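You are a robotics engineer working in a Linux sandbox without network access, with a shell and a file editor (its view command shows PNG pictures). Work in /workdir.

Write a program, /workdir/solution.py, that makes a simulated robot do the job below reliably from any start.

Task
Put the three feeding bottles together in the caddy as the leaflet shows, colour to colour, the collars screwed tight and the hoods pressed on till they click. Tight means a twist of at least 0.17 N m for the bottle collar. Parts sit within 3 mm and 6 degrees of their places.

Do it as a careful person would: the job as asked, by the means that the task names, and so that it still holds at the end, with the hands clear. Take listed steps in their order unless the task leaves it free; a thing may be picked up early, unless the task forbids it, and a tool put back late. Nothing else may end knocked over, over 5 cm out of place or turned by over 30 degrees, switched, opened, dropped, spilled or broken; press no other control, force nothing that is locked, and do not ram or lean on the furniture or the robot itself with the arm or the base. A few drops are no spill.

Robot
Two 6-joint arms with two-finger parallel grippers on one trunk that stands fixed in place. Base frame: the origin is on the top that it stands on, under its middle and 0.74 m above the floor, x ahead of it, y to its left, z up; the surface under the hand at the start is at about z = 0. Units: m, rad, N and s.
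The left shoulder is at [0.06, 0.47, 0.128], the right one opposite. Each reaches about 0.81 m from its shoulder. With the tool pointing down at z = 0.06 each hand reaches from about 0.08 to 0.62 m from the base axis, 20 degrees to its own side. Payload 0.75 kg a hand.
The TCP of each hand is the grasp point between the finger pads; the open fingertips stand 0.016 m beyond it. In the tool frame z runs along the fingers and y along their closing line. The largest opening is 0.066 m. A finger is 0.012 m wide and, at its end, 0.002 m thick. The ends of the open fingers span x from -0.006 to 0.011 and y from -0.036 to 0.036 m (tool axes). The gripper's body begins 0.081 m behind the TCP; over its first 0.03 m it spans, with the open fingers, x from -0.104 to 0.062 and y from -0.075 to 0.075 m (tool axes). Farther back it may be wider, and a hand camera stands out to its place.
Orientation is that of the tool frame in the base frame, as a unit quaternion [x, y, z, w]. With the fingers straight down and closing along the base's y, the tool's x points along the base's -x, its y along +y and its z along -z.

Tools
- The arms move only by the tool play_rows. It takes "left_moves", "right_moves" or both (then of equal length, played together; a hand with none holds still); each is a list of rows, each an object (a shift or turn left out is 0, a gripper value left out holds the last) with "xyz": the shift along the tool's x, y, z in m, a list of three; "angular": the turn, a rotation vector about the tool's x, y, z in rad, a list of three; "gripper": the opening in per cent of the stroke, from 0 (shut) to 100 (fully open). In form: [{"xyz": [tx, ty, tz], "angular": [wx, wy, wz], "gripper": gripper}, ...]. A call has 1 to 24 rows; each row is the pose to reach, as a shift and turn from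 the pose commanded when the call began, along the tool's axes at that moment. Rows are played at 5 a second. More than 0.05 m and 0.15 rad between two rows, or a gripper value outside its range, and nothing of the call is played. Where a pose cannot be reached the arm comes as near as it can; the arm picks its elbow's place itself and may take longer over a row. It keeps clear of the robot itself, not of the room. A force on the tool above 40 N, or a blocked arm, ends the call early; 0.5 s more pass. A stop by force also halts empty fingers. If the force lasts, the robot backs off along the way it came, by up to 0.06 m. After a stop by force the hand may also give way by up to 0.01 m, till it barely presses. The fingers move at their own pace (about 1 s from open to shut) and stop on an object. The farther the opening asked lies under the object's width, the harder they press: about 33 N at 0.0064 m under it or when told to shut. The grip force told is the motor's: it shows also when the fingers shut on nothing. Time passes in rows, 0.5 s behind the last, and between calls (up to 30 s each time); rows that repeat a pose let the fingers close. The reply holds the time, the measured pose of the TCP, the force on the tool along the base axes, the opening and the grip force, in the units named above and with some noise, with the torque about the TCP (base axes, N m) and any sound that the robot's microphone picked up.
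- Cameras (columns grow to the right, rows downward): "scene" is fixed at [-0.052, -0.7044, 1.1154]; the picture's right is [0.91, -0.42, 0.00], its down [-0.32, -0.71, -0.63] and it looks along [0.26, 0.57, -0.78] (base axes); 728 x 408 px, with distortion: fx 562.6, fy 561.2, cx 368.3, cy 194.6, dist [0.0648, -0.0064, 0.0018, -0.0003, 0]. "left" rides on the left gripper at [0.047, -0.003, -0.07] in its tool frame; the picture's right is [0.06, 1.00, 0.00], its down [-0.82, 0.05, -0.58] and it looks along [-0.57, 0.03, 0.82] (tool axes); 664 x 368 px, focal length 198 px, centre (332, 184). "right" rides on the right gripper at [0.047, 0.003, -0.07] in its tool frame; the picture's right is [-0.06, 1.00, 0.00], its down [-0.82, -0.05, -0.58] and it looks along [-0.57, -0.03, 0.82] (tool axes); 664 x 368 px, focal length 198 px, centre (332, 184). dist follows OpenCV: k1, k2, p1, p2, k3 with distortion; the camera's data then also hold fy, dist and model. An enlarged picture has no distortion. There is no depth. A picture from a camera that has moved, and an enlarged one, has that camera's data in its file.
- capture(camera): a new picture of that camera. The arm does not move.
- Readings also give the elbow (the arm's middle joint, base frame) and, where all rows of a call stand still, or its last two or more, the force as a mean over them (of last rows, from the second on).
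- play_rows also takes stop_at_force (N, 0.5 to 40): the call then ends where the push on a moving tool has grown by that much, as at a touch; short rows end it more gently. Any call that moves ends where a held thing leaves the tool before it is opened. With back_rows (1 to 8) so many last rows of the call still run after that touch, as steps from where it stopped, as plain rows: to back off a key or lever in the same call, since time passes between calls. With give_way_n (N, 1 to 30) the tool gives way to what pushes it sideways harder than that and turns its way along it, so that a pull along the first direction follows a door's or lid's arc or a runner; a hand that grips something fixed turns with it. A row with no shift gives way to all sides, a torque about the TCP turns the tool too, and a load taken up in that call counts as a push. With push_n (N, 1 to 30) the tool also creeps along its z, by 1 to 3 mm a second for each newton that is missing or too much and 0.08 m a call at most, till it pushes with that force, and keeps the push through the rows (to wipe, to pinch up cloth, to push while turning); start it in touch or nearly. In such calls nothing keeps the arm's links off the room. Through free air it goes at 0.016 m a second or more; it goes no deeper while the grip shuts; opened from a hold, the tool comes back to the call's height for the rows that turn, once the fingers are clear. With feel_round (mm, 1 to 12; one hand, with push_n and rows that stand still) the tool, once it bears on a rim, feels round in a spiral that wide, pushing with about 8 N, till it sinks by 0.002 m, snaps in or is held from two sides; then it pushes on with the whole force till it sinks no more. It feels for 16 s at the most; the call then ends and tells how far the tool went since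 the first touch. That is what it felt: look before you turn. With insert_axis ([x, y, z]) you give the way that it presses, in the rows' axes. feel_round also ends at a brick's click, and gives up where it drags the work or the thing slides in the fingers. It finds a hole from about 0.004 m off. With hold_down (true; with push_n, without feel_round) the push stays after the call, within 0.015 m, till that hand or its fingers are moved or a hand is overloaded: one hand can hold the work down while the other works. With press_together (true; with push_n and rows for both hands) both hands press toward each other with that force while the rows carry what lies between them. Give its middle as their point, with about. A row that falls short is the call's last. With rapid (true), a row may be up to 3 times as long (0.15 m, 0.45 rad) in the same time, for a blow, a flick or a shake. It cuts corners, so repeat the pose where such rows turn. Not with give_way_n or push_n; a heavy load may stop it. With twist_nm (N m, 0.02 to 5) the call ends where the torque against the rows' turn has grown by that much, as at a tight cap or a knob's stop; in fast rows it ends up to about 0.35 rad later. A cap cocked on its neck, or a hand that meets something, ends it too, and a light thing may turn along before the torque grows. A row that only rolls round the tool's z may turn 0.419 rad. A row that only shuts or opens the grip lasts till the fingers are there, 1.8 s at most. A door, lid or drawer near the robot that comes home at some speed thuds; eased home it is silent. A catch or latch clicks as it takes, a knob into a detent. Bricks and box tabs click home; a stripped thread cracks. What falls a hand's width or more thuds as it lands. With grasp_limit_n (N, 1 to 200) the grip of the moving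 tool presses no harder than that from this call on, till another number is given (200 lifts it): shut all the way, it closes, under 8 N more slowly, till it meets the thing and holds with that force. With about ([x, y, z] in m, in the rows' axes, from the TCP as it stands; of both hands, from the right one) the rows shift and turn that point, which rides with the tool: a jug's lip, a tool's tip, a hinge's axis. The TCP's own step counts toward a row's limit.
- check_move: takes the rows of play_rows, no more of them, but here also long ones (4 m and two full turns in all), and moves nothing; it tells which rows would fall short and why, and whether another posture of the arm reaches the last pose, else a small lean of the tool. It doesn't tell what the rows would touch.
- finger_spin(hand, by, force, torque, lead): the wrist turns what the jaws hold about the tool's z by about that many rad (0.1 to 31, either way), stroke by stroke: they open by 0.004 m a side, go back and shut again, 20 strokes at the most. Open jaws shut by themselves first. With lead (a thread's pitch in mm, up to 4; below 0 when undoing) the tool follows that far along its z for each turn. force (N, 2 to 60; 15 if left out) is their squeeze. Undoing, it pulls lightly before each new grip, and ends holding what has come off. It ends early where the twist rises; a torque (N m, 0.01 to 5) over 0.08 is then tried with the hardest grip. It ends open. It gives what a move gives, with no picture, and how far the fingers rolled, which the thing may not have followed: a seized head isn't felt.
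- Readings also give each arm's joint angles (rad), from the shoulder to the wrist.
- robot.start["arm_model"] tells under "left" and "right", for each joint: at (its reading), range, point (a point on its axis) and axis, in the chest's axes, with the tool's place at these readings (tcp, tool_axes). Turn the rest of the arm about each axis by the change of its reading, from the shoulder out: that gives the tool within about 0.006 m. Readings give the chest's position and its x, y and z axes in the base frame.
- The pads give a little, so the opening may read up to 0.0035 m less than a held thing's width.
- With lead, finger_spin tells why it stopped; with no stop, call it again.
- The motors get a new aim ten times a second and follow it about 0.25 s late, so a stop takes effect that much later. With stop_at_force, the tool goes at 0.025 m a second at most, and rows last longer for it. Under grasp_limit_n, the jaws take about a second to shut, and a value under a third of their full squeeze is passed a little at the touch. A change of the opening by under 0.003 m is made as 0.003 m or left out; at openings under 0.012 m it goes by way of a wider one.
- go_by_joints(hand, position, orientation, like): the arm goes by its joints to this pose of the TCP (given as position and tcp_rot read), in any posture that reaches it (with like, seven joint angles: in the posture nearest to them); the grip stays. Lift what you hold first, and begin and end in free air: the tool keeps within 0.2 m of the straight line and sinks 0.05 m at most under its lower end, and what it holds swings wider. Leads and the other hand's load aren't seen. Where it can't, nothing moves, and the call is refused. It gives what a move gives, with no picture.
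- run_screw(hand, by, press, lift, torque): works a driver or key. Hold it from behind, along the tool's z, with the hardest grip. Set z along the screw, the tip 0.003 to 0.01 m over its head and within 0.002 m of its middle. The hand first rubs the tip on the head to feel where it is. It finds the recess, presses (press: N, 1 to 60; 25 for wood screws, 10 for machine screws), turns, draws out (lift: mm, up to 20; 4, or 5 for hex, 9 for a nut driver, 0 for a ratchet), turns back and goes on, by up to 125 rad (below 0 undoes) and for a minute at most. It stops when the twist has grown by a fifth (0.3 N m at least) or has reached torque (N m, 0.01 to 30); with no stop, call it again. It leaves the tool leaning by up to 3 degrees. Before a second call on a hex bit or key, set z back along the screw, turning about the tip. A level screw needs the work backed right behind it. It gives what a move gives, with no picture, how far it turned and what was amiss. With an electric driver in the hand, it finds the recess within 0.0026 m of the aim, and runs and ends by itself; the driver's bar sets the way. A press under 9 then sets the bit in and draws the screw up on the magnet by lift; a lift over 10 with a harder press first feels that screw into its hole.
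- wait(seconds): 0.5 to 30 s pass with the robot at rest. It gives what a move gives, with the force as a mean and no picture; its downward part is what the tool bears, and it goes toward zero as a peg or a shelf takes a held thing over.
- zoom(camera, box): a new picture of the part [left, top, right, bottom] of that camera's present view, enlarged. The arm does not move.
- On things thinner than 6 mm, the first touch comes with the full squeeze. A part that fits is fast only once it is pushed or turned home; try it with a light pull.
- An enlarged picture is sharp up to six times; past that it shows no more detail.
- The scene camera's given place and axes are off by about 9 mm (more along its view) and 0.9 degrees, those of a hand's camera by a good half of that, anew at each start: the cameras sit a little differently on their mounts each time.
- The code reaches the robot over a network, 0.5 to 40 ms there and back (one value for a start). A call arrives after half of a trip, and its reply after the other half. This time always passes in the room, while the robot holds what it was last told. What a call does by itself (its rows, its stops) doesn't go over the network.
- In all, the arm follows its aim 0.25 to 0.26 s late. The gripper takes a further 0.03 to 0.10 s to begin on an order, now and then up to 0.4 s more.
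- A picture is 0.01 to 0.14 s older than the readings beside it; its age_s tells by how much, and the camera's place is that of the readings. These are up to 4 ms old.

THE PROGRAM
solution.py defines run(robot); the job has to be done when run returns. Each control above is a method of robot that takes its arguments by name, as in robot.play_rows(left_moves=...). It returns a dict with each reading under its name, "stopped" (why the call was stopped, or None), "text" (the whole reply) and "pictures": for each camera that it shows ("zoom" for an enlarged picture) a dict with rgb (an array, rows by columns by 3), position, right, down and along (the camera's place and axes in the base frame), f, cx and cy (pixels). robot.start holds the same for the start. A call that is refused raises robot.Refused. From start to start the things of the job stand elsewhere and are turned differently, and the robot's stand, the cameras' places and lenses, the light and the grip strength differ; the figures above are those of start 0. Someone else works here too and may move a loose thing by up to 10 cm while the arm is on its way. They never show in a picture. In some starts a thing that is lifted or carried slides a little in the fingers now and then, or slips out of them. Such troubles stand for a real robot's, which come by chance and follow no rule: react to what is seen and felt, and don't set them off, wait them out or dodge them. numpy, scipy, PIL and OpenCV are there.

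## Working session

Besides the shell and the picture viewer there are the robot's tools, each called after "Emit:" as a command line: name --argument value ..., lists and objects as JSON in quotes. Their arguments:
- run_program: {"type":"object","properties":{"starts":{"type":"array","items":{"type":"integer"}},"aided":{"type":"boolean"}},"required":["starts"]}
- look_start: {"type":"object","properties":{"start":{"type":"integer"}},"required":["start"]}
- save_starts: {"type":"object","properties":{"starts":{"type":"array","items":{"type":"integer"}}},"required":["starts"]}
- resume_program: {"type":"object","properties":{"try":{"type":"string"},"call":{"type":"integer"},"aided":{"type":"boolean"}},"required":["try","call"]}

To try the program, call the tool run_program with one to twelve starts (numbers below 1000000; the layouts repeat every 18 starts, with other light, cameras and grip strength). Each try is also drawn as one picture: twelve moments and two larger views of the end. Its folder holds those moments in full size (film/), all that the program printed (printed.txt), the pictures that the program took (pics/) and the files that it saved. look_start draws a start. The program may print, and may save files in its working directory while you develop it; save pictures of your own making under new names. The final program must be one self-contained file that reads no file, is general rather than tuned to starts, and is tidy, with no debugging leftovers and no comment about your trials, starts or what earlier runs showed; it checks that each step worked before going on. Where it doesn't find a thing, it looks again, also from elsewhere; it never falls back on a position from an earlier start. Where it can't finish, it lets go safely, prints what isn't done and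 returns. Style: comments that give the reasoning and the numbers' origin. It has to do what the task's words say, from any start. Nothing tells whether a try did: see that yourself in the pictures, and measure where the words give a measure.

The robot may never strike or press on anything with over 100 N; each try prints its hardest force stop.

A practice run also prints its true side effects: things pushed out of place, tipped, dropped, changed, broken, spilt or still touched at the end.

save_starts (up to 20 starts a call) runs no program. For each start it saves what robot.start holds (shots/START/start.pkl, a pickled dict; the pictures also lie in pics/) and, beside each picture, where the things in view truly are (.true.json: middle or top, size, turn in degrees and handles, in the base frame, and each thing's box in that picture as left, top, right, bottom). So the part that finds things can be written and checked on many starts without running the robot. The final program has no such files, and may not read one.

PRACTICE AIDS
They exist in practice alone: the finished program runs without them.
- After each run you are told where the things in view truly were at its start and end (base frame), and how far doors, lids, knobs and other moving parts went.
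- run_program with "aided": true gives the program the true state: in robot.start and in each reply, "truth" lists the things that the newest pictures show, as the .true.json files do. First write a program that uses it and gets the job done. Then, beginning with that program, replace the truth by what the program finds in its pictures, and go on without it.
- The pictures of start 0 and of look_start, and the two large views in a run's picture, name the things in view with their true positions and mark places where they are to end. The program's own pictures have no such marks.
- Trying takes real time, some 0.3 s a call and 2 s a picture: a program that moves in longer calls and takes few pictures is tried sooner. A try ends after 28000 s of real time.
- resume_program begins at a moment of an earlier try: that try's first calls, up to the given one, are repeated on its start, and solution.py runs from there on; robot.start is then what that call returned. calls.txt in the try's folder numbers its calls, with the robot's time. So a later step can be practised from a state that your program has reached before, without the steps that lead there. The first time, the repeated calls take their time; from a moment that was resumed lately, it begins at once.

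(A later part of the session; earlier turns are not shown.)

View /workdir/view/m.png

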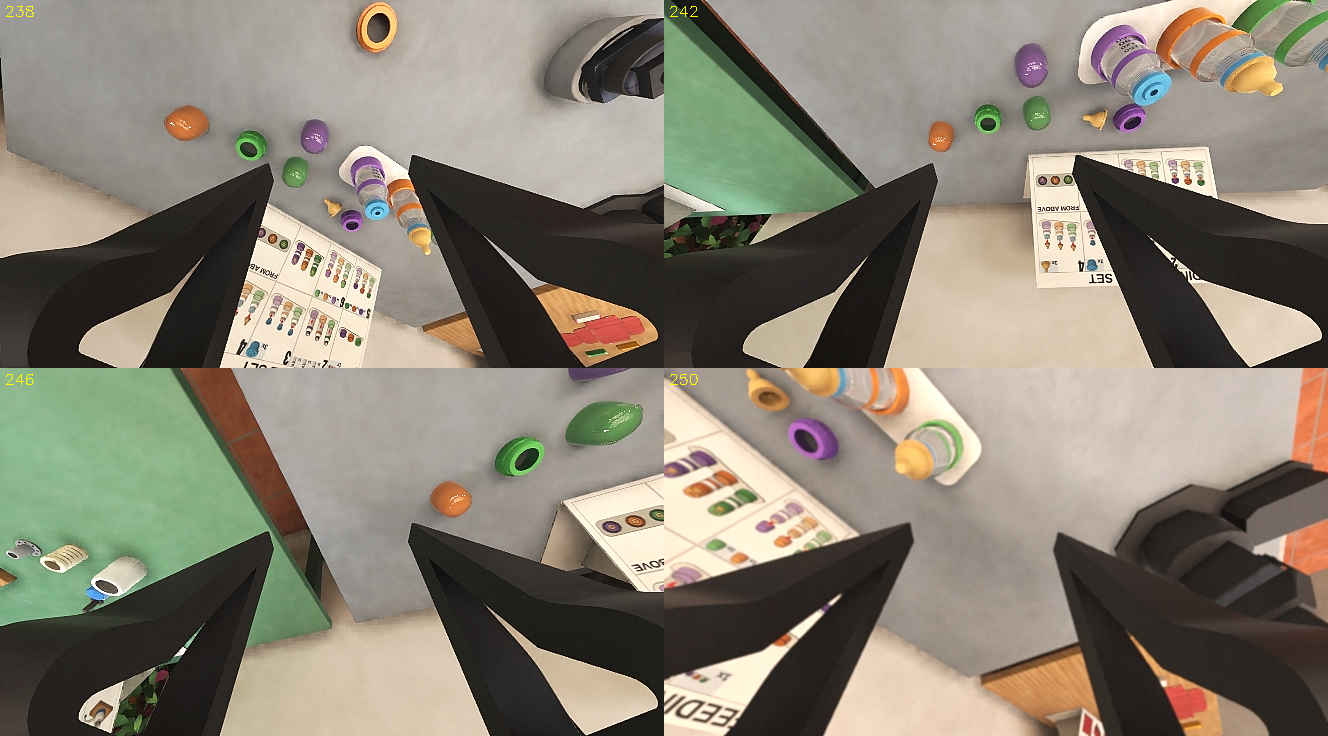

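```bash
cd /workdir; ls; ls dev src; wc -l src/*.py; cat /tmp/s1.log /tmp/s2.log | tail -20; cat src/a_arm.py
```

```text
__pycache__
dev
pics
runs
shots
solution.py
src
src_v1
start0
truth18.pkl
view
dev:
ctl.py
dry.py
e1.py
e10.py
e2.py
e3.py
e4.py
e5.py
e6.py
e7.py
e8.py
e9.py
fit0.py
fit1.py
fit2.py
fit3.py
fit4.py
kin.py
kin0.py
lp.py
mk.sh
mkheld.py
mont.py
moves.py
pic.py
rec.py
replay.py
screws.py
show.sh
snap.py
state.py
sum.sh
t_held.py
t_leaf0.py
t_plan.py
t_survey.py
util.py
vis0.py
vt.py
wrap.py
xlib.py

src:
a_arm.py
b_see.py
c_world.py
d_room.py
e_job.py
  266 src/a_arm.py
  318 src/b_see.py
  248 src/c_world.py
  140 src/d_room.py
  494 src/e_job.py
 1466 total
from collections import Counter, namedtuple

import cv2
import numpy as np
from scipy.spatial.transform import Rotation

UP = np.array([0., 0., 1.])
HANDS = ('left', 'right')


class Snag(Exception):
    """A step did not go as planned; it is tried again from a new look."""


# ---------------------------------------------------------------------------------------
# Arm geometry. Lengths are from the robot's arm model. Joints are listed from the
# shoulder out, without the fixed third one, and mirrored so that both arms count alike.
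# ---------------------------------------------------------------------------------------
SHOULDER = {'left': np.array([.06, .47, .128]), 'right': np.array([.06, -.47, .128])}
MIRROR = {'left': np.array([-1, 1, 1, -1, 1, -1]), 'right': np.ones(6)}
UPPER_ARM, FOREARM, TOOL, ELBOW_KINK = .3059, .3, .1997, .1961
FULL_GAP = .066


def about_z(angle):
    c, s = np.cos(angle), np.sin(angle)
    return np.array([[c, -s, 0], [s, c, 0], [0, 0, 1.]])


def about_y(angle):
    c, s = np.cos(angle), np.sin(angle)
    return np.array([[c, 0, s], [0, 1., 0], [-s, 0, c]])


def turned(vector):
    return Rotation.from_rotvec(vector).as_matrix()


def chain(hand, q):
    """The TCP, the tool's axes, and each joint's axis and a point on that axis."""
    base = about_z(q[0])
    forearm = base @ about_y(q[1] + q[2])
    rolled = forearm @ about_z(q[3])
    axes = rolled @ about_y(q[4]) @ about_z(q[5])
    shoulder = SHOULDER[hand]
    elbow = shoulder + UPPER_ARM * (base @ about_y(q[1] + ELBOW_KINK))[:, 2]
    wrist = elbow + FOREARM * forearm[:, 2]
    hinges = np.array([UP, base[:, 1], base[:, 1], forearm[:, 2], rolled[:, 1], axes[:, 2]])
    pivots = np.array([shoulder, shoulder, elbow, wrist, wrist, wrist])
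    return wrist + TOOL * axes[:, 2], axes, hinges, pivots


def joints_for(hand, tcp, axes):
    """The elbow-up joint angles for a pose of the tool; None beyond the arm's length."""
    wrist = tcp - TOOL * axes[:, 2] - SHOULDER[hand]
    cosine = (wrist @ wrist - UPPER_ARM ** 2 - FOREARM ** 2) / (2 * UPPER_ARM * FOREARM)
    if abs(cosine) > 1:
        return None
    bearing, bend = np.arctan2(wrist[1], wrist[0]), np.arccos(cosine)
    pitch = (np.arctan2(np.hypot(*wrist[:2]), wrist[2])
             - np.arctan2(FOREARM * np.sin(bend), UPPER_ARM + FOREARM * cosine))
    rest = (about_z(bearing) @ about_y(pitch + bend)).T @ axes
    roll = np.arctan2(rest[1, 2] * rest[0, 2], rest[0, 2] ** 2 + 1e-9)
    nod = np.arctan2(rest[0, 2] * np.cos(roll) + rest[1, 2] * np.sin(roll), rest[2, 2])
    rest = (about_z(roll) @ about_y(nod)).T @ rest
    return np.array([bearing, pitch - ELBOW_KINK, bend + ELBOW_KINK, roll, nod,
                     np.arctan2(rest[1, 0], rest[0, 0])])


# A stance is [radius, bearing, height, yaw, lean]: the TCP in polar terms about the
# shoulder, the tool's heading against that bearing, and how far the fingers lean from the
# vertical along that heading. The closing line is always level, as upright parts need.
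def tool_axes(heading, lean):
    return about_z(heading) @ about_y(np.pi - lean)


def stance_at(hand, point, yaw, lean):
    dx, dy = point[:2] - SHOULDER[hand][:2]
    return np.array([np.hypot(dx, dy), np.arctan2(dy, dx), point[2], yaw, lean])


def stance_pose(hand, stance):
    radius, bearing, height, yaw, lean = stance
    x, y = SHOULDER[hand][:2] + radius * np.array([np.cos(bearing), np.sin(bearing)])
    return np.array([x, y, height]), tool_axes(bearing + yaw, lean)


def stance_joints(hand, stance):
    return joints_for(hand, *stance_pose(hand, stance))


def friction_band(q):
    """Middle and half-width (rad) of the lead, command less reading, within which each
    joint sticks. Fitted to the resting errors of slow moves; it grows with the lever."""
    tool = TOOL * (np.sin(q[1] + q[2]) * np.cos(q[4])
                   + np.cos(q[1] + q[2]) * np.sin(q[4]) * np.cos(q[3]))
    lever = (UPPER_ARM * np.sin(q[1] + ELBOW_KINK) + FOREARM * np.sin(q[1] + q[2])
             + .3 * tool - .3)
    middle = np.array([0, -13.2 - 64 * lever, -6, 0, -1.5 - 20 * tool, 0])
    width = np.array([2.5, 13.7 + 31 * lever, 7, 2.7, 3.8, 3])
    return middle / 1000, width / 1000


# N m per rad, from how far the joints give under a known push.
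STIFFNESS = np.array([150., 350., 350., 30., 80., 20.])


class Arm:
    """Moves one arm in true coordinates, making up for its offsets and its friction."""

    def __init__(self, robot, hand):
        self.robot, self.hand = robot, hand
        self.offsets = np.zeros(6)    # true joint angles less the read ones
        self.command = None           # rows count from this pose
        self.load = None              # the thing between the fingers, in the tool's frame
        self.sighting = None          # how the hand's camera last saw it
        self.heard = ''               # the sounds since this was last cleared
        self.note(robot.start)

    def note(self, reply):
        angles = np.delete(reply[self.hand + '_joint angles'], 2)
        self.reading = angles * MIRROR[self.hand]
        self.gap = reply[self.hand + '_finger_gap']
        self.moment = np.array(reply[self.hand + '_moment'])
        self.heard += str(reply.get('heard') or '')

    def pose(self):
        return chain(self.hand, self.reading + self.offsets)[:2]

    def carried(self):
        return self.load.out_of(*self.pose())

    def stance(self):
        tcp, axes = self.pose()
        stance = stance_at(self.hand, tcp, 0, 0)
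        level = about_z(stance[1]).T @ axes
        stance[3] = np.arctan2(-level[0, 1], level[1, 1])
        fingers = about_z(stance[3]).T @ level[:, 2]
        stance[4] = np.arctan2(fingers[0], -fingers[2])
        return stance

    def anchor(self):
        """Commands the arm to where it is, so that the commanded pose is known again."""
        self.command = chain(self.hand, self.reading + friction_band(self.reading)[0])[:2]
        like = np.insert(self.reading * MIRROR[self.hand], 2, 0)
        try:
            self.note(self.robot.go_by_joints(
                hand=self.hand, position=self.command[0].tolist(), like=like.tolist(),
                orientation=Rotation.from_matrix(self.command[1]).as_quat().tolist()))
        except self.robot.Refused:
            self.note(self.robot.wait(seconds=.5))

    def row_to(self, tcp, tool):
        origin, axes = self.command
        return {'xyz': ((tcp - origin) @ axes).tolist(),
                'angular': Rotation.from_matrix(axes.T @ tool).as_rotvec().tolist()}

    def send(self, rows, pose, **options):
        """Plays rows that end at that commanded pose."""
        reply = self.robot.play_rows(**{self.hand + '_moves': rows}, **options)
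        self.command = None if reply['stopped'] else pose
        self.note(reply)
        if reply['stopped']:
            raise Snag('the move was stopped: %s' % reply['stopped'])

    def play(self, commands, gap=None):
        """Plays joint commands as rows, with more rows between where a step is too long."""
        last, poses = joints_for(self.hand, *self.command), []
        for q in commands:
            (start, before), (goal, after) = chain(self.hand, last)[:2], chain(self.hand, q)[:2]
            turn = Rotation.from_matrix(before.T @ after).magnitude()
            count = 1 + int(max(np.linalg.norm(goal - start) / .049, turn / .147))
            poses += [chain(self.hand, step)[:2] for step in np.linspace(last, q, count + 1)[1:]]
            last = q
        while poses:
            rows = []
            for tcp, tool in poses[:24]:
                rows.append(self.row_to(tcp, tool))
                if gap is not None:
                    rows[-1]['gripper'] = 100 * min(gap / FULL_GAP, 1)
                if np.linalg.norm(rows[-1]['angular']) > 2.9:    # past pi it would be ambiguous
                    break
            self.send(rows, (tcp, tool))
            poses = poses[len(rows):]

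    def glide(self, *goals, pace=.03, rest=0, ease=False, gap=None):
        """Goes through the stances, easing in and out of each, at about pace metres a row.
        rest adds standing rows, and ease one more that takes the lead off the joints."""
        if self.command is None:
            self.anchor()
        stance, legs = self.stance(), []
        for goal in goals:
            legs += self.legs(stance, goal, pace)
            stance = goal
        commands, last = [], self.reading + self.offsets
        for leg in legs:
            if len(commands) + len(leg) + rest + ease > 23 and commands:
                self.play(commands, gap)
                commands = []
            for q in leg:
                # Each joint is led by its friction in the way that it has to go.
                way = np.where(np.abs(q - last) > 8e-4 / len(leg), np.sign(q - last), 0)
                commands.append(self.lead(q, way))
                last = q
        self.play(commands + commands[-1:] * rest + [self.lead(last, 0)] * ease, gap)

    def legs(self, start, goal, pace):
        """True joint angles from one stance to another, in pieces that fit into a call."""
        change = goal - start
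        way = np.linalg.norm([change[0], change[1] * max(start[0], goal[0]), change[2]])
        turn = np.hypot(change[1] + change[3], change[4])
        # Easing peaks at 1.5 times the mean speed, and a row may turn by 0.15 rad.
        count = int(np.ceil(max(way / pace, turn / .092))) + 1
        if count > 20:
            middle = (start + goal) / 2
            return self.legs(start, middle, pace) + self.legs(middle, goal, pace)
        shares = np.arange(1, count + 1) / count
        leg = [stance_joints(self.hand, start + change * s * s * (3 - 2 * s)) for s in shares]
        if any(q is None for q in leg):
            raise Snag('the way leads out of reach')
        return [leg]

    def lead(self, q, way, push=0.):
        """The command that brings the joints to the true angles q."""
        middle, width = friction_band(q)
        tcp, _, hinges, pivots = chain(self.hand, q)
        torque = -push * np.cross(hinges, tcp - pivots)[:, 2]
        return q - self.offsets + middle + way * width + torque / STIFFNESS

    def settle(self, goal, pace=.02, tolerance=8e-4):
        """Goes to a stance, and takes out what the friction has left of the error."""
        for _ in range(3):
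            self.glide(goal, pace=pace)
            error = self.pose()[0] - stance_pose(self.hand, goal)[0]
            if np.linalg.norm(error * [1, 1, .5]) < tolerance:
                break

    def inch(self, change):
        """Turns joints by a little, and leaves all of them at ease."""
        q = self.reading + self.offsets
        way = np.where(np.abs(change) > 6e-4, np.sign(change), 0)
        count = 1 + int(np.abs(change).max() / .012)
        rows = [self.lead(q + change * (i + 1) / count, way) for i in range(count)]
        self.play(rows + [rows[-1], self.lead(q + change, 0)])

    def lean_on(self, stance, push):
        """Builds up a downward push (N) on what holds the tool at that stance."""
        start = joints_for(self.hand, *self.command)
        goal = self.lead(stance_joints(self.hand, stance), np.array([0, 1, 1, 0, 0, 0]) * (push > 0), push)
        self.play(list(np.linspace(start, goal, 5)[1:]) + [goal])

    def roll(self, angle, step=.4, rest=0):
        """Turns the last joint alone; the other commands stay as they are."""
        angles = np.linspace(0, angle, int(np.ceil(abs(angle) / step)) + 1)[1:]
        rows = [{'angular': [0, 0, a]} for a in angles.tolist() + [angle] * rest]
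        self.send(rows, (self.command[0], self.command[1] @ about_z(angle)))

    def grip(self, gap, force=200):
        """Opens or shuts the fingers, with the joints at ease so that they can give."""
        if self.command is None:
            self.anchor()
        tcp, tool = chain(self.hand, self.lead(self.reading + self.offsets, 0))[:2]
        row = self.row_to(tcp, tool)
        # Only a row that does nothing but grip lasts till the fingers are there.
        rows = [row] + [dict(row, gripper=100 * min(gap / FULL_GAP, 1))] * 3
        self.send(rows, (tcp, tool), grasp_limit_n=force)
```

```bash
cd /workdir; cat src/b_see.py
```

```text
# ---------------------------------------------------------------------------------------
# The parts. All are round, so each is told by its profile: (radius, height) in mm from the
# foot up, fitted to its outline in close pictures. Of a clear bottle only the coloured
# band shows well; it is a thin ring, and the glass counts only as hiding what is behind.
# ---------------------------------------------------------------------------------------
PROFILE = {kind: np.array(points) / 1000 for kind, points in {
    'ring': [(32, 4.6), (31.9, 33.7), (27.4, 33.7), (27.3, 4.6)],
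    'bottle': [(26.1, 68.7), (26.1, 82.6), (26, 82.6), (26, 68.7)],
    'glass': [(26, 0), (26, 92), (19, 101), (19, 112)],
    'vent': [(11.7, 0), (14.8, 5.2), (14.8, 20.1), (18.5, 20.1), (18.5, 27.2), (10.2, 27.2),
             (10.2, 30.5), (9, 31.3)],
    'teat': [(18.5, 0), (18.5, 3.2), (14, 3.2), (13.8, 10), (12.1, 16.6), (6.6, 22),
             (5.3, 27.7), (6, 32.7), (4.1, 37.4)],
    'collar': [(26, 0), (26, 15.6), (22.1, 15.6), (22.1, 25.8)],
    'hood': [(25.4, 0), (25.1, 15.1), (21.7, 37.5), (13.8, 46.5), (1.9, 48.1)]}.items()}
HOLLOW = ('ring', 'bottle')
# Hue ranges in degrees, and the least saturation. The amber teats count as orange.
TINTS = {'orange': (20, 88, .3), 'green': (120, 188, .2), 'blue': (195, 250, .2),
         'purple': (280, 345, .2)}
TINT_NUMBER = {colour: number for number, colour in enumerate(TINTS, 1)}
COLOURS = ('green', 'orange', 'purple')
KINDS = {'green': ('ring', 'bottle', 'collar', 'hood'), 'blue': ('vent',),
         'purple': ('ring', 'bottle', 'collar', 'hood'),
         'orange': ('ring', 'bottle', 'collar', 'hood', 'teat')}


def on_the_top(points):
    """Whether points lie over the part of the table that the arms can work on."""
    x, y = points[..., 0], points[..., 1]
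    return (x > -.02) & (np.hypot(x - .06, np.abs(y) - .47) < .78) & (np.abs(y) < .76)


class Thing:
    """A part or a ring of the caddy. frame holds its axes, with any squash by the grip."""

    def __init__(self, kind, colour, foot, frame=np.eye(3)):
        self.kind, self.colour, self.foot, self.frame = kind, colour, np.array(foot), frame
        self.solid = PROFILE['glass' if kind == 'bottle' else kind]
        self.radius, self.height = self.solid.max(0)
        self.size = np.hypot(self.radius, self.height / 2)
        self.trust = 0.       # rises when it is seen, falls when it is missed
        self.stack = []       # of a ring: the parts put into it, from the bottle up
        self.ring = None      # of a part: the ring that it has been put into
        self.fast = False     # of such a part: it is known to be seated, tight or clicked
        self.turn = 0.        # of a collar: how far it has been screwed on

    def __str__(self):
        return self.kind if self.kind in ('vent', 'teat') else self.colour + ' ' + self.kind

    def moved(self, foot, frame=None):
        return Thing(self.kind, self.colour, foot, self.frame if frame is None else frame)

    def within(self, origin, axes):
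        """The thing as told in another frame; out_of leads back."""
        return self.moved((self.foot - origin) @ axes, axes.T @ self.frame)

    def out_of(self, origin, axes):
        return self.moved(origin + axes @ self.foot, axes @ self.frame)

    def middle(self):
        return self.foot + self.frame[:, 2] * PROFILE[self.kind][:, 1].mean()

    def blocks(self, eye, rays, far=1e3, coloured=False):
        """Which rays, eye + t * ray with t up to far, meet the thing or its coloured part."""
        profile = PROFILE[self.kind] if coloured else self.solid
        inverse = np.linalg.inv(self.frame)
        start, step = inverse @ (eye - self.foot), rays @ inverse.T
        rise = np.where(np.abs(step[:, 2:]) < 1e-9, 1e-9, step[:, 2:])
        walls = np.diff(profile[:, 1]) > 0
        (r0, z0), (r1, z1) = profile[:-1][walls].T, profile[1:][walls].T
        t0, t1 = (z0 - start[2]) / rise, (z1 - start[2]) / rise
        first, last = np.maximum(np.minimum(t0, t1), 0), np.minimum(np.maximum(t0, t1), far)
        # Inside a piece of cone, a t^2 + 2 b t + c is below zero.
        slope = (r1 - r0) / (z1 - z0)
        radius, growth = r0 + slope * (start[2] - z0), slope * rise
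        a = (step[:, :2] ** 2).sum(1, keepdims=True) - growth ** 2 + 1e-15
        b = (step[:, :2] @ start[:2])[:, None] - radius * growth
        c = start[:2] @ start[:2] - radius ** 2
        t = np.array([first, last, np.clip(-b / a, first, last)])
        hit = ((last > first) & (((a * t + 2 * b) * t + c).min(0) < 0)).any(1)
        if profile is PROFILE[self.kind] and self.kind in HOLLOW:
            ends = [np.hypot(*(start[:2] + t * step[:, :2]).T) for t in (t0, t1)]
            hit &= np.maximum(*ends) > profile[-1, 0]
        return hit

    def outline(self, eye, pixel):
        """Points where the sight lines from eye graze the thing, about 2.5 pixels (each
        that many metres wide) apart, and the outward normals there."""
        profile, inverse = PROFILE[self.kind], np.linalg.inv(self.frame)
        x, y, high = inverse @ (eye - self.foot)
        away = max(np.hypot(x, y), 1e-6)
        sides = np.diff(profile, axis=0)
        lengths = np.linalg.norm(sides, axis=1)
        faces = np.vstack([[0, -1], sides[:, ::-1] * [1, -1] / lengths[:, None],
                           [0, -1 if self.kind in HOLLOW else 1]])
        # A rim is on the outline where one of its two faces is seen and the other is not.
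        count = int(np.clip(2.5 * self.radius / pixel, 20, 64))
        angles = (np.arange(count) + .5) * 2 * np.pi / count
        before, after = [f[:, :1] * (away * np.cos(angles) - profile[:, :1])
                         + f[:, 1:] * (high - profile[:, 1:]) for f in (faces[:-1], faces[1:])]
        convex = faces[:-1, 0] * faces[1:, 1] > faces[:-1, 1] * faces[1:, 0]
        rims, spots = np.nonzero((before * after < 0) & convex[:, None])
        before, after = before[rims, spots, None], after[rims, spots, None]
        normals = [np.abs(after) * faces[rims] + np.abs(before) * faces[rims + 1]]
        places, angles = [profile[rims]], [angles[spots]]
        # A wall is on the outline along the two lines where it turns out of sight.
        for corner, side, length, face in zip(profile, sides, lengths, faces[1:]):
            reach = face @ (corner - [0, high])
            if face[0] > .05 and abs(reach) < face[0] * away:
                count = int(np.clip(length * away / np.hypot(away, high) / pixel / 2.5, 1, 12))
                shares = (np.arange(2 * count) // 2 + .5) / count
                places.append(corner + shares[:, None] * side)
                normals.append(np.tile(face, (2 * count, 1)))
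                angles.append(np.tile([1, -1], count) * np.arccos(reach / face[0] / away))
        angles = np.concatenate(angles)
        spin = about_z(np.arctan2(y, x))
        points, normals = [
            np.c_[v[:, 0] * np.cos(angles), v[:, 0] * np.sin(angles), v[:, 1]] @ spin.T
            for v in (np.vstack(places), np.vstack(normals))]
        normals = normals @ inverse
        normals /= np.linalg.norm(normals, axis=1, keepdims=True)
        # The band shows from outside only.
        shown = away * np.cos(angles) > (.0259 if self.kind == 'bottle' else -np.inf)
        return (self.foot + points @ self.frame.T)[shown], normals[shown]


class Picture:
    """A picture sorted into tints, with the best known pose of its camera."""

    def __init__(self, shot, eye, axes):
        self.eye, self.axes, self.focal = eye, axes, shot['f']
        self.centre = np.array([shot['cx'], shot['cy']]) - .5
        image = cv2.GaussianBlur(np.asarray(shot['rgb'], np.float32), (0, 0), .7)
        self.size = np.array(image.shape[1::-1])
        # The table is grey, so it tells the colour cast and the level of light.
        grid = np.mgrid[4:self.size[0]:8, 4:self.size[1]:8].reshape(2, -1).T
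        samples = image[grid[:, 1], grid[:, 0]]
        level = samples.mean(1)
        table = (level > .5 * np.percentile(level, 90)) & (np.ptp(samples, axis=1) < .25 * level)
        within = table & on_the_top(self.ground(grid))
        white = np.median(samples[within if within.sum() > 50 else table], axis=0)
        red, green, blue = cv2.split(image * (128 / white).astype(np.float32))
        self.grey = (red + green + blue) / 3
        self.chroma = cv2.merge([red - green, (red + green) / 2 - blue])
        strength, hue = cv2.cartToPolar(*cv2.split(self.chroma), angleInDegrees=True)
        saturation = strength / (self.grey + 15)
        # Toward its outline a glossy part mirrors the table, and keeps only a faint tint.
        self.tint, self.faint = np.zeros((2, *self.grey.shape), np.uint8)
        for colour, (low, high, least) in TINTS.items():
            hued = (hue > low) & (hue < high)
            self.tint[hued & (saturation > least)] = TINT_NUMBER[colour]
            self.faint[hued & (saturation > .4 * least)] = TINT_NUMBER[colour]
        # Fingers and arms are black; nothing is known of what lies behind them.
        self.dark = (self.grey < 58) & (self.tint == 0)

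    def project(self, points):
        """Pixels and depths of points."""
        seen = (points - self.eye) @ self.axes
        depth = np.maximum(seen[..., 2], 1e-4)
        return seen[..., :2] / depth[..., None] * self.focal + self.centre, depth

    def rays(self, pixels):
        flat = (np.asarray(pixels) - self.centre) / self.focal
        return flat @ self.axes[:, :2].T + self.axes[:, 2]

    def ground(self, pixels, height=0.):
        """Where the pixels' sight lines come down to that height."""
        rays = self.rays(pixels)
        return self.eye + rays * (height - self.eye[2]) / np.minimum(rays[..., 2:], -1e-3)

    def at(self, layer, pixels):
        """The layer's values at the nearest pixels."""
        u, v = np.moveaxis(np.clip(np.rint(pixels), 0, self.size - 1).astype(int), -1, 0)
        return layer[v, u]

    def holds(self, pixels, margin):
        return ((pixels > margin) & (pixels < self.size - 1 - margin)).all(-1)

    def trace(self, thing, others):
        """The thing's outline where it should show: points, normals, pixels, the normals in
        the picture, metres per pixel, and the share of the whole outline that this is."""
        depth = self.project(thing.middle())[1]
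        points, normals = thing.outline(self.eye, depth / self.focal)
        pixels, depths = self.project(points)
        across = (normals @ self.axes)[:, :2]
        spread = np.linalg.norm(across, axis=1)
        across /= spread[:, None]
        inner, outer = self.rays(pixels - across), self.rays(pixels + 2 * across)
        edge = (thing.blocks(self.eye, inner, coloured=True)
                & ~thing.blocks(self.eye, outer, coloured=True))
        shown = edge & self.holds(pixels, 4) & (depths > .015)
        sight = thing.middle() - self.eye
        for other in others:
            line = other.foot + other.frame[:, 2] * other.height / 2 - self.eye
            along = line @ sight / (sight @ sight)
            if line @ line - along * line @ sight > (other.size + .035 * abs(along)) ** 2:
                continue
            for rays in (inner, outer):
                shown &= ~other.blocks(self.eye, rays, far=depths[:, None] - .003)
            if other.colour == thing.colour:
                shown &= ~other.blocks(self.eye, outer, coloured=True)
        metres = depths * spread / self.focal
        return (*[v[shown] for v in (points, normals, pixels, across, metres)],
                shown.sum() / max(edge.sum(), 1))

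    def slide(self, things, others, window):
        """The shift in the picture, up to window pixels, that lays the outlines best on
        their tints: the tint just inside them and not just outside."""
        stride = 1 + int(window / 14)
        steps = np.arange(-int(window / stride), int(window / stride) + 1) * stride
        shifts = np.stack(np.meshgrid(steps, steps), -1).reshape(-1, 1, 2)
        score = np.zeros(len(shifts))
        for thing in things:
            rest = [other for other in others + things if other is not thing]
            _, _, pixels, across, _, _ = self.trace(thing, rest)
            inside, outside = [self.at(self.tint, pixels + side * across + shifts)
                               == TINT_NUMBER[thing.colour] for side in (-1.2, 2 + stride)]
            score += (inside & ~outside).sum(1)
        nearness = 1 - .15 * np.linalg.norm(shifts[:, 0], axis=1) / window
        return shifts[np.argmax((score + .01) * nearness), 0]

    def edges(self, colour, pixels, across, reach):
        """How far out from each pixel the tint ends (to a fraction of a pixel), whether
        such an end was found, and whether something black is beside it."""
        steps = np.arange(-reach - 2.5, reach + 2.6, .5)
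        lines = (pixels[:, None] + steps[:, None] * across[:, None]).astype(np.float32)
        hue = np.radians(np.mean(TINTS[colour][:2]))
        value = cv2.remap(self.chroma, lines, None, cv2.INTER_LINEAR,
                          borderMode=cv2.BORDER_REPLICATE) @ [np.cos(hue), np.sin(hue)]
        tinted = self.at(self.faint, lines) == TINT_NUMBER[colour]
        drop = value[:, 3:-7] + value[:, 4:-6] - value[:, 6:-4] - value[:, 7:-3]
        ends = (tinted[:, 1:-9] | tinted[:, 3:-7]) & (value[:, 10:] < .6 * value[:, 2:-8])
        score = np.where(ends, drop, 0) * (1 - .3 * np.abs(steps[5:-5]) / reach)
        rows, best = np.arange(len(pixels)), score.argmax(1)
        near = np.clip(best[:, None] + np.arange(-2, 3), 1, drop.shape[1] - 2)
        peak = near[rows, drop[rows[:, None], near].argmax(1)]
        left, middle, right = [drop[rows, peak + k] for k in (-1, 0, 1)]
        offset = steps[5 + peak] + .25 * np.clip(
            (left - right) / np.minimum(left - 2 * middle + right, -1e-6), -1, 1)
        found = (score[rows, best] > 5) & (middle >= np.maximum(left, right))
        beside = pixels + (np.where(found, offset, 0) + 2.5)[:, None] * across
        return offset, found, self.at(self.dark, beside)

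    def fit(self, thing, others, spread, axes=np.eye(3), shift=(0, 0), held=False):
        """A copy of the thing, moved so that its outline lies on the picture's edges.

        spread says how far it may be off along and about the axes, and in its squash along
        the second axis. The copy carries the covariance of that, the share of its outline
        that should show (shown), and the share of this that was found (support)."""
        pixel, depth = self.project(thing.middle())
        change = np.zeros(8)      # the last number is a common bias of the edges, in pixels
        change[:3] = (self.rays(pixel + shift) - self.rays(pixel)) * depth @ axes
        prior = np.diag(1 / np.r_[spread, .25] ** 2)
        for reach in (4, 3, 2, None):
            squash = np.eye(3) + change[6] * np.outer(axes[:, 1], axes[:, 1])
            copy = thing.moved(thing.foot + axes @ change[:3],
                               turned(axes @ change[3:6]) @ squash @ thing.frame)
            points, normals, pixels, across, metres, share = self.trace(copy, others)
            copy.shown = copy.support = copy.count = 0
            if len(points) < 6:
                return copy
            offset, found, black = self.edges(thing.colour, pixels, across, reach or 2)
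            # A held part stands out against the fingers; others are cut off by them.
            clear = ~(black & ~found if held else black)
            found &= clear
            if reach is None or found.sum() < max(5, .35 * clear.sum()):
                break
            arm, normals = (points - copy.foot)[found] @ axes, normals[found] @ axes
            slopes = np.c_[normals, np.cross(arm, normals), arm[:, 1] * normals[:, 1]]
            slopes = np.c_[slopes / metres[found, None], np.ones(len(arm))]
            wanted = offset[found] + .17 + slopes[:, :7] @ change[:7]
            noise = np.hypot(.45, 1.5e-4 / metres[found])
            for scale in (6, 3, 2, 1.5):
                weight = 1 / (noise ** 2 + ((wanted - slopes @ change) / scale) ** 2)
                covariance = np.linalg.inv(slopes.T * weight @ slopes + prior)
                change = covariance @ (slopes.T @ (weight * wanted))
        copy.shown = share * clear.mean()
        if reach is None:
            copy.count = (found & (np.abs(offset) < .8 + 4e-4 / metres)).sum()
            copy.support, copy.covariance = copy.count / max(clear.sum(), 1), covariance
        return copy

    def drift(self, colour, edge, across, others):
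        """How far (pixels) a held part's edges have left the places noted for them. It is no
        drift that a soft part gets wider or narrower between the fingers."""
        plain = np.ones(len(edge), bool)
        for other in others:
            for step in (0, 6) if other.colour == colour else ():
                plain &= ~other.blocks(self.eye, self.rays(edge + step * across))
        if plain.sum() < 15:
            return 0.
        offset, found, _ = self.edges(colour, edge[plain], across[plain], 4)
        if found.mean() < .5:
            return np.inf
        widening = ((edge - edge.mean(0)) * across)[plain, 0][found]
        rest = offset[found] - np.outer(np.arange(-.12, .121, .005), widening)
        return np.percentile(np.abs(rest), 70, axis=1).min()

    def covers(self, thing, others):
        """Whether the thing's tint is there, 3 mm inside its outline: a test that holds
        where the edges are too faint to be fitted."""
        points, normals = self.trace(thing, others)[:2]
        pixels = self.project(points - .003 * normals)[0]
        tints = self.at(self.faint, pixels)[~self.at(self.dark, pixels)]
        return (tints == TINT_NUMBER[thing.colour]).sum() > .8 * max(len(tints), 8)

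    def looks_right(self, thing):
        """Collar and hood look alike from above, but the collar has a dark hole."""
        if thing.kind not in ('collar', 'hood'):
            return True
        angles = np.arange(12) * np.pi / 6
        circle = np.c_[np.cos(angles), np.sin(angles), np.zeros(12)]
        top = thing.foot + UP * (.024 if thing.kind == 'collar' else .04)
        hole, rim = [np.median(self.at(self.grey, self.project(top + r * circle)[0]))
                     for r in (.005, .0185)]
        return (hole < .8 * rim) == (thing.kind == 'collar')
```

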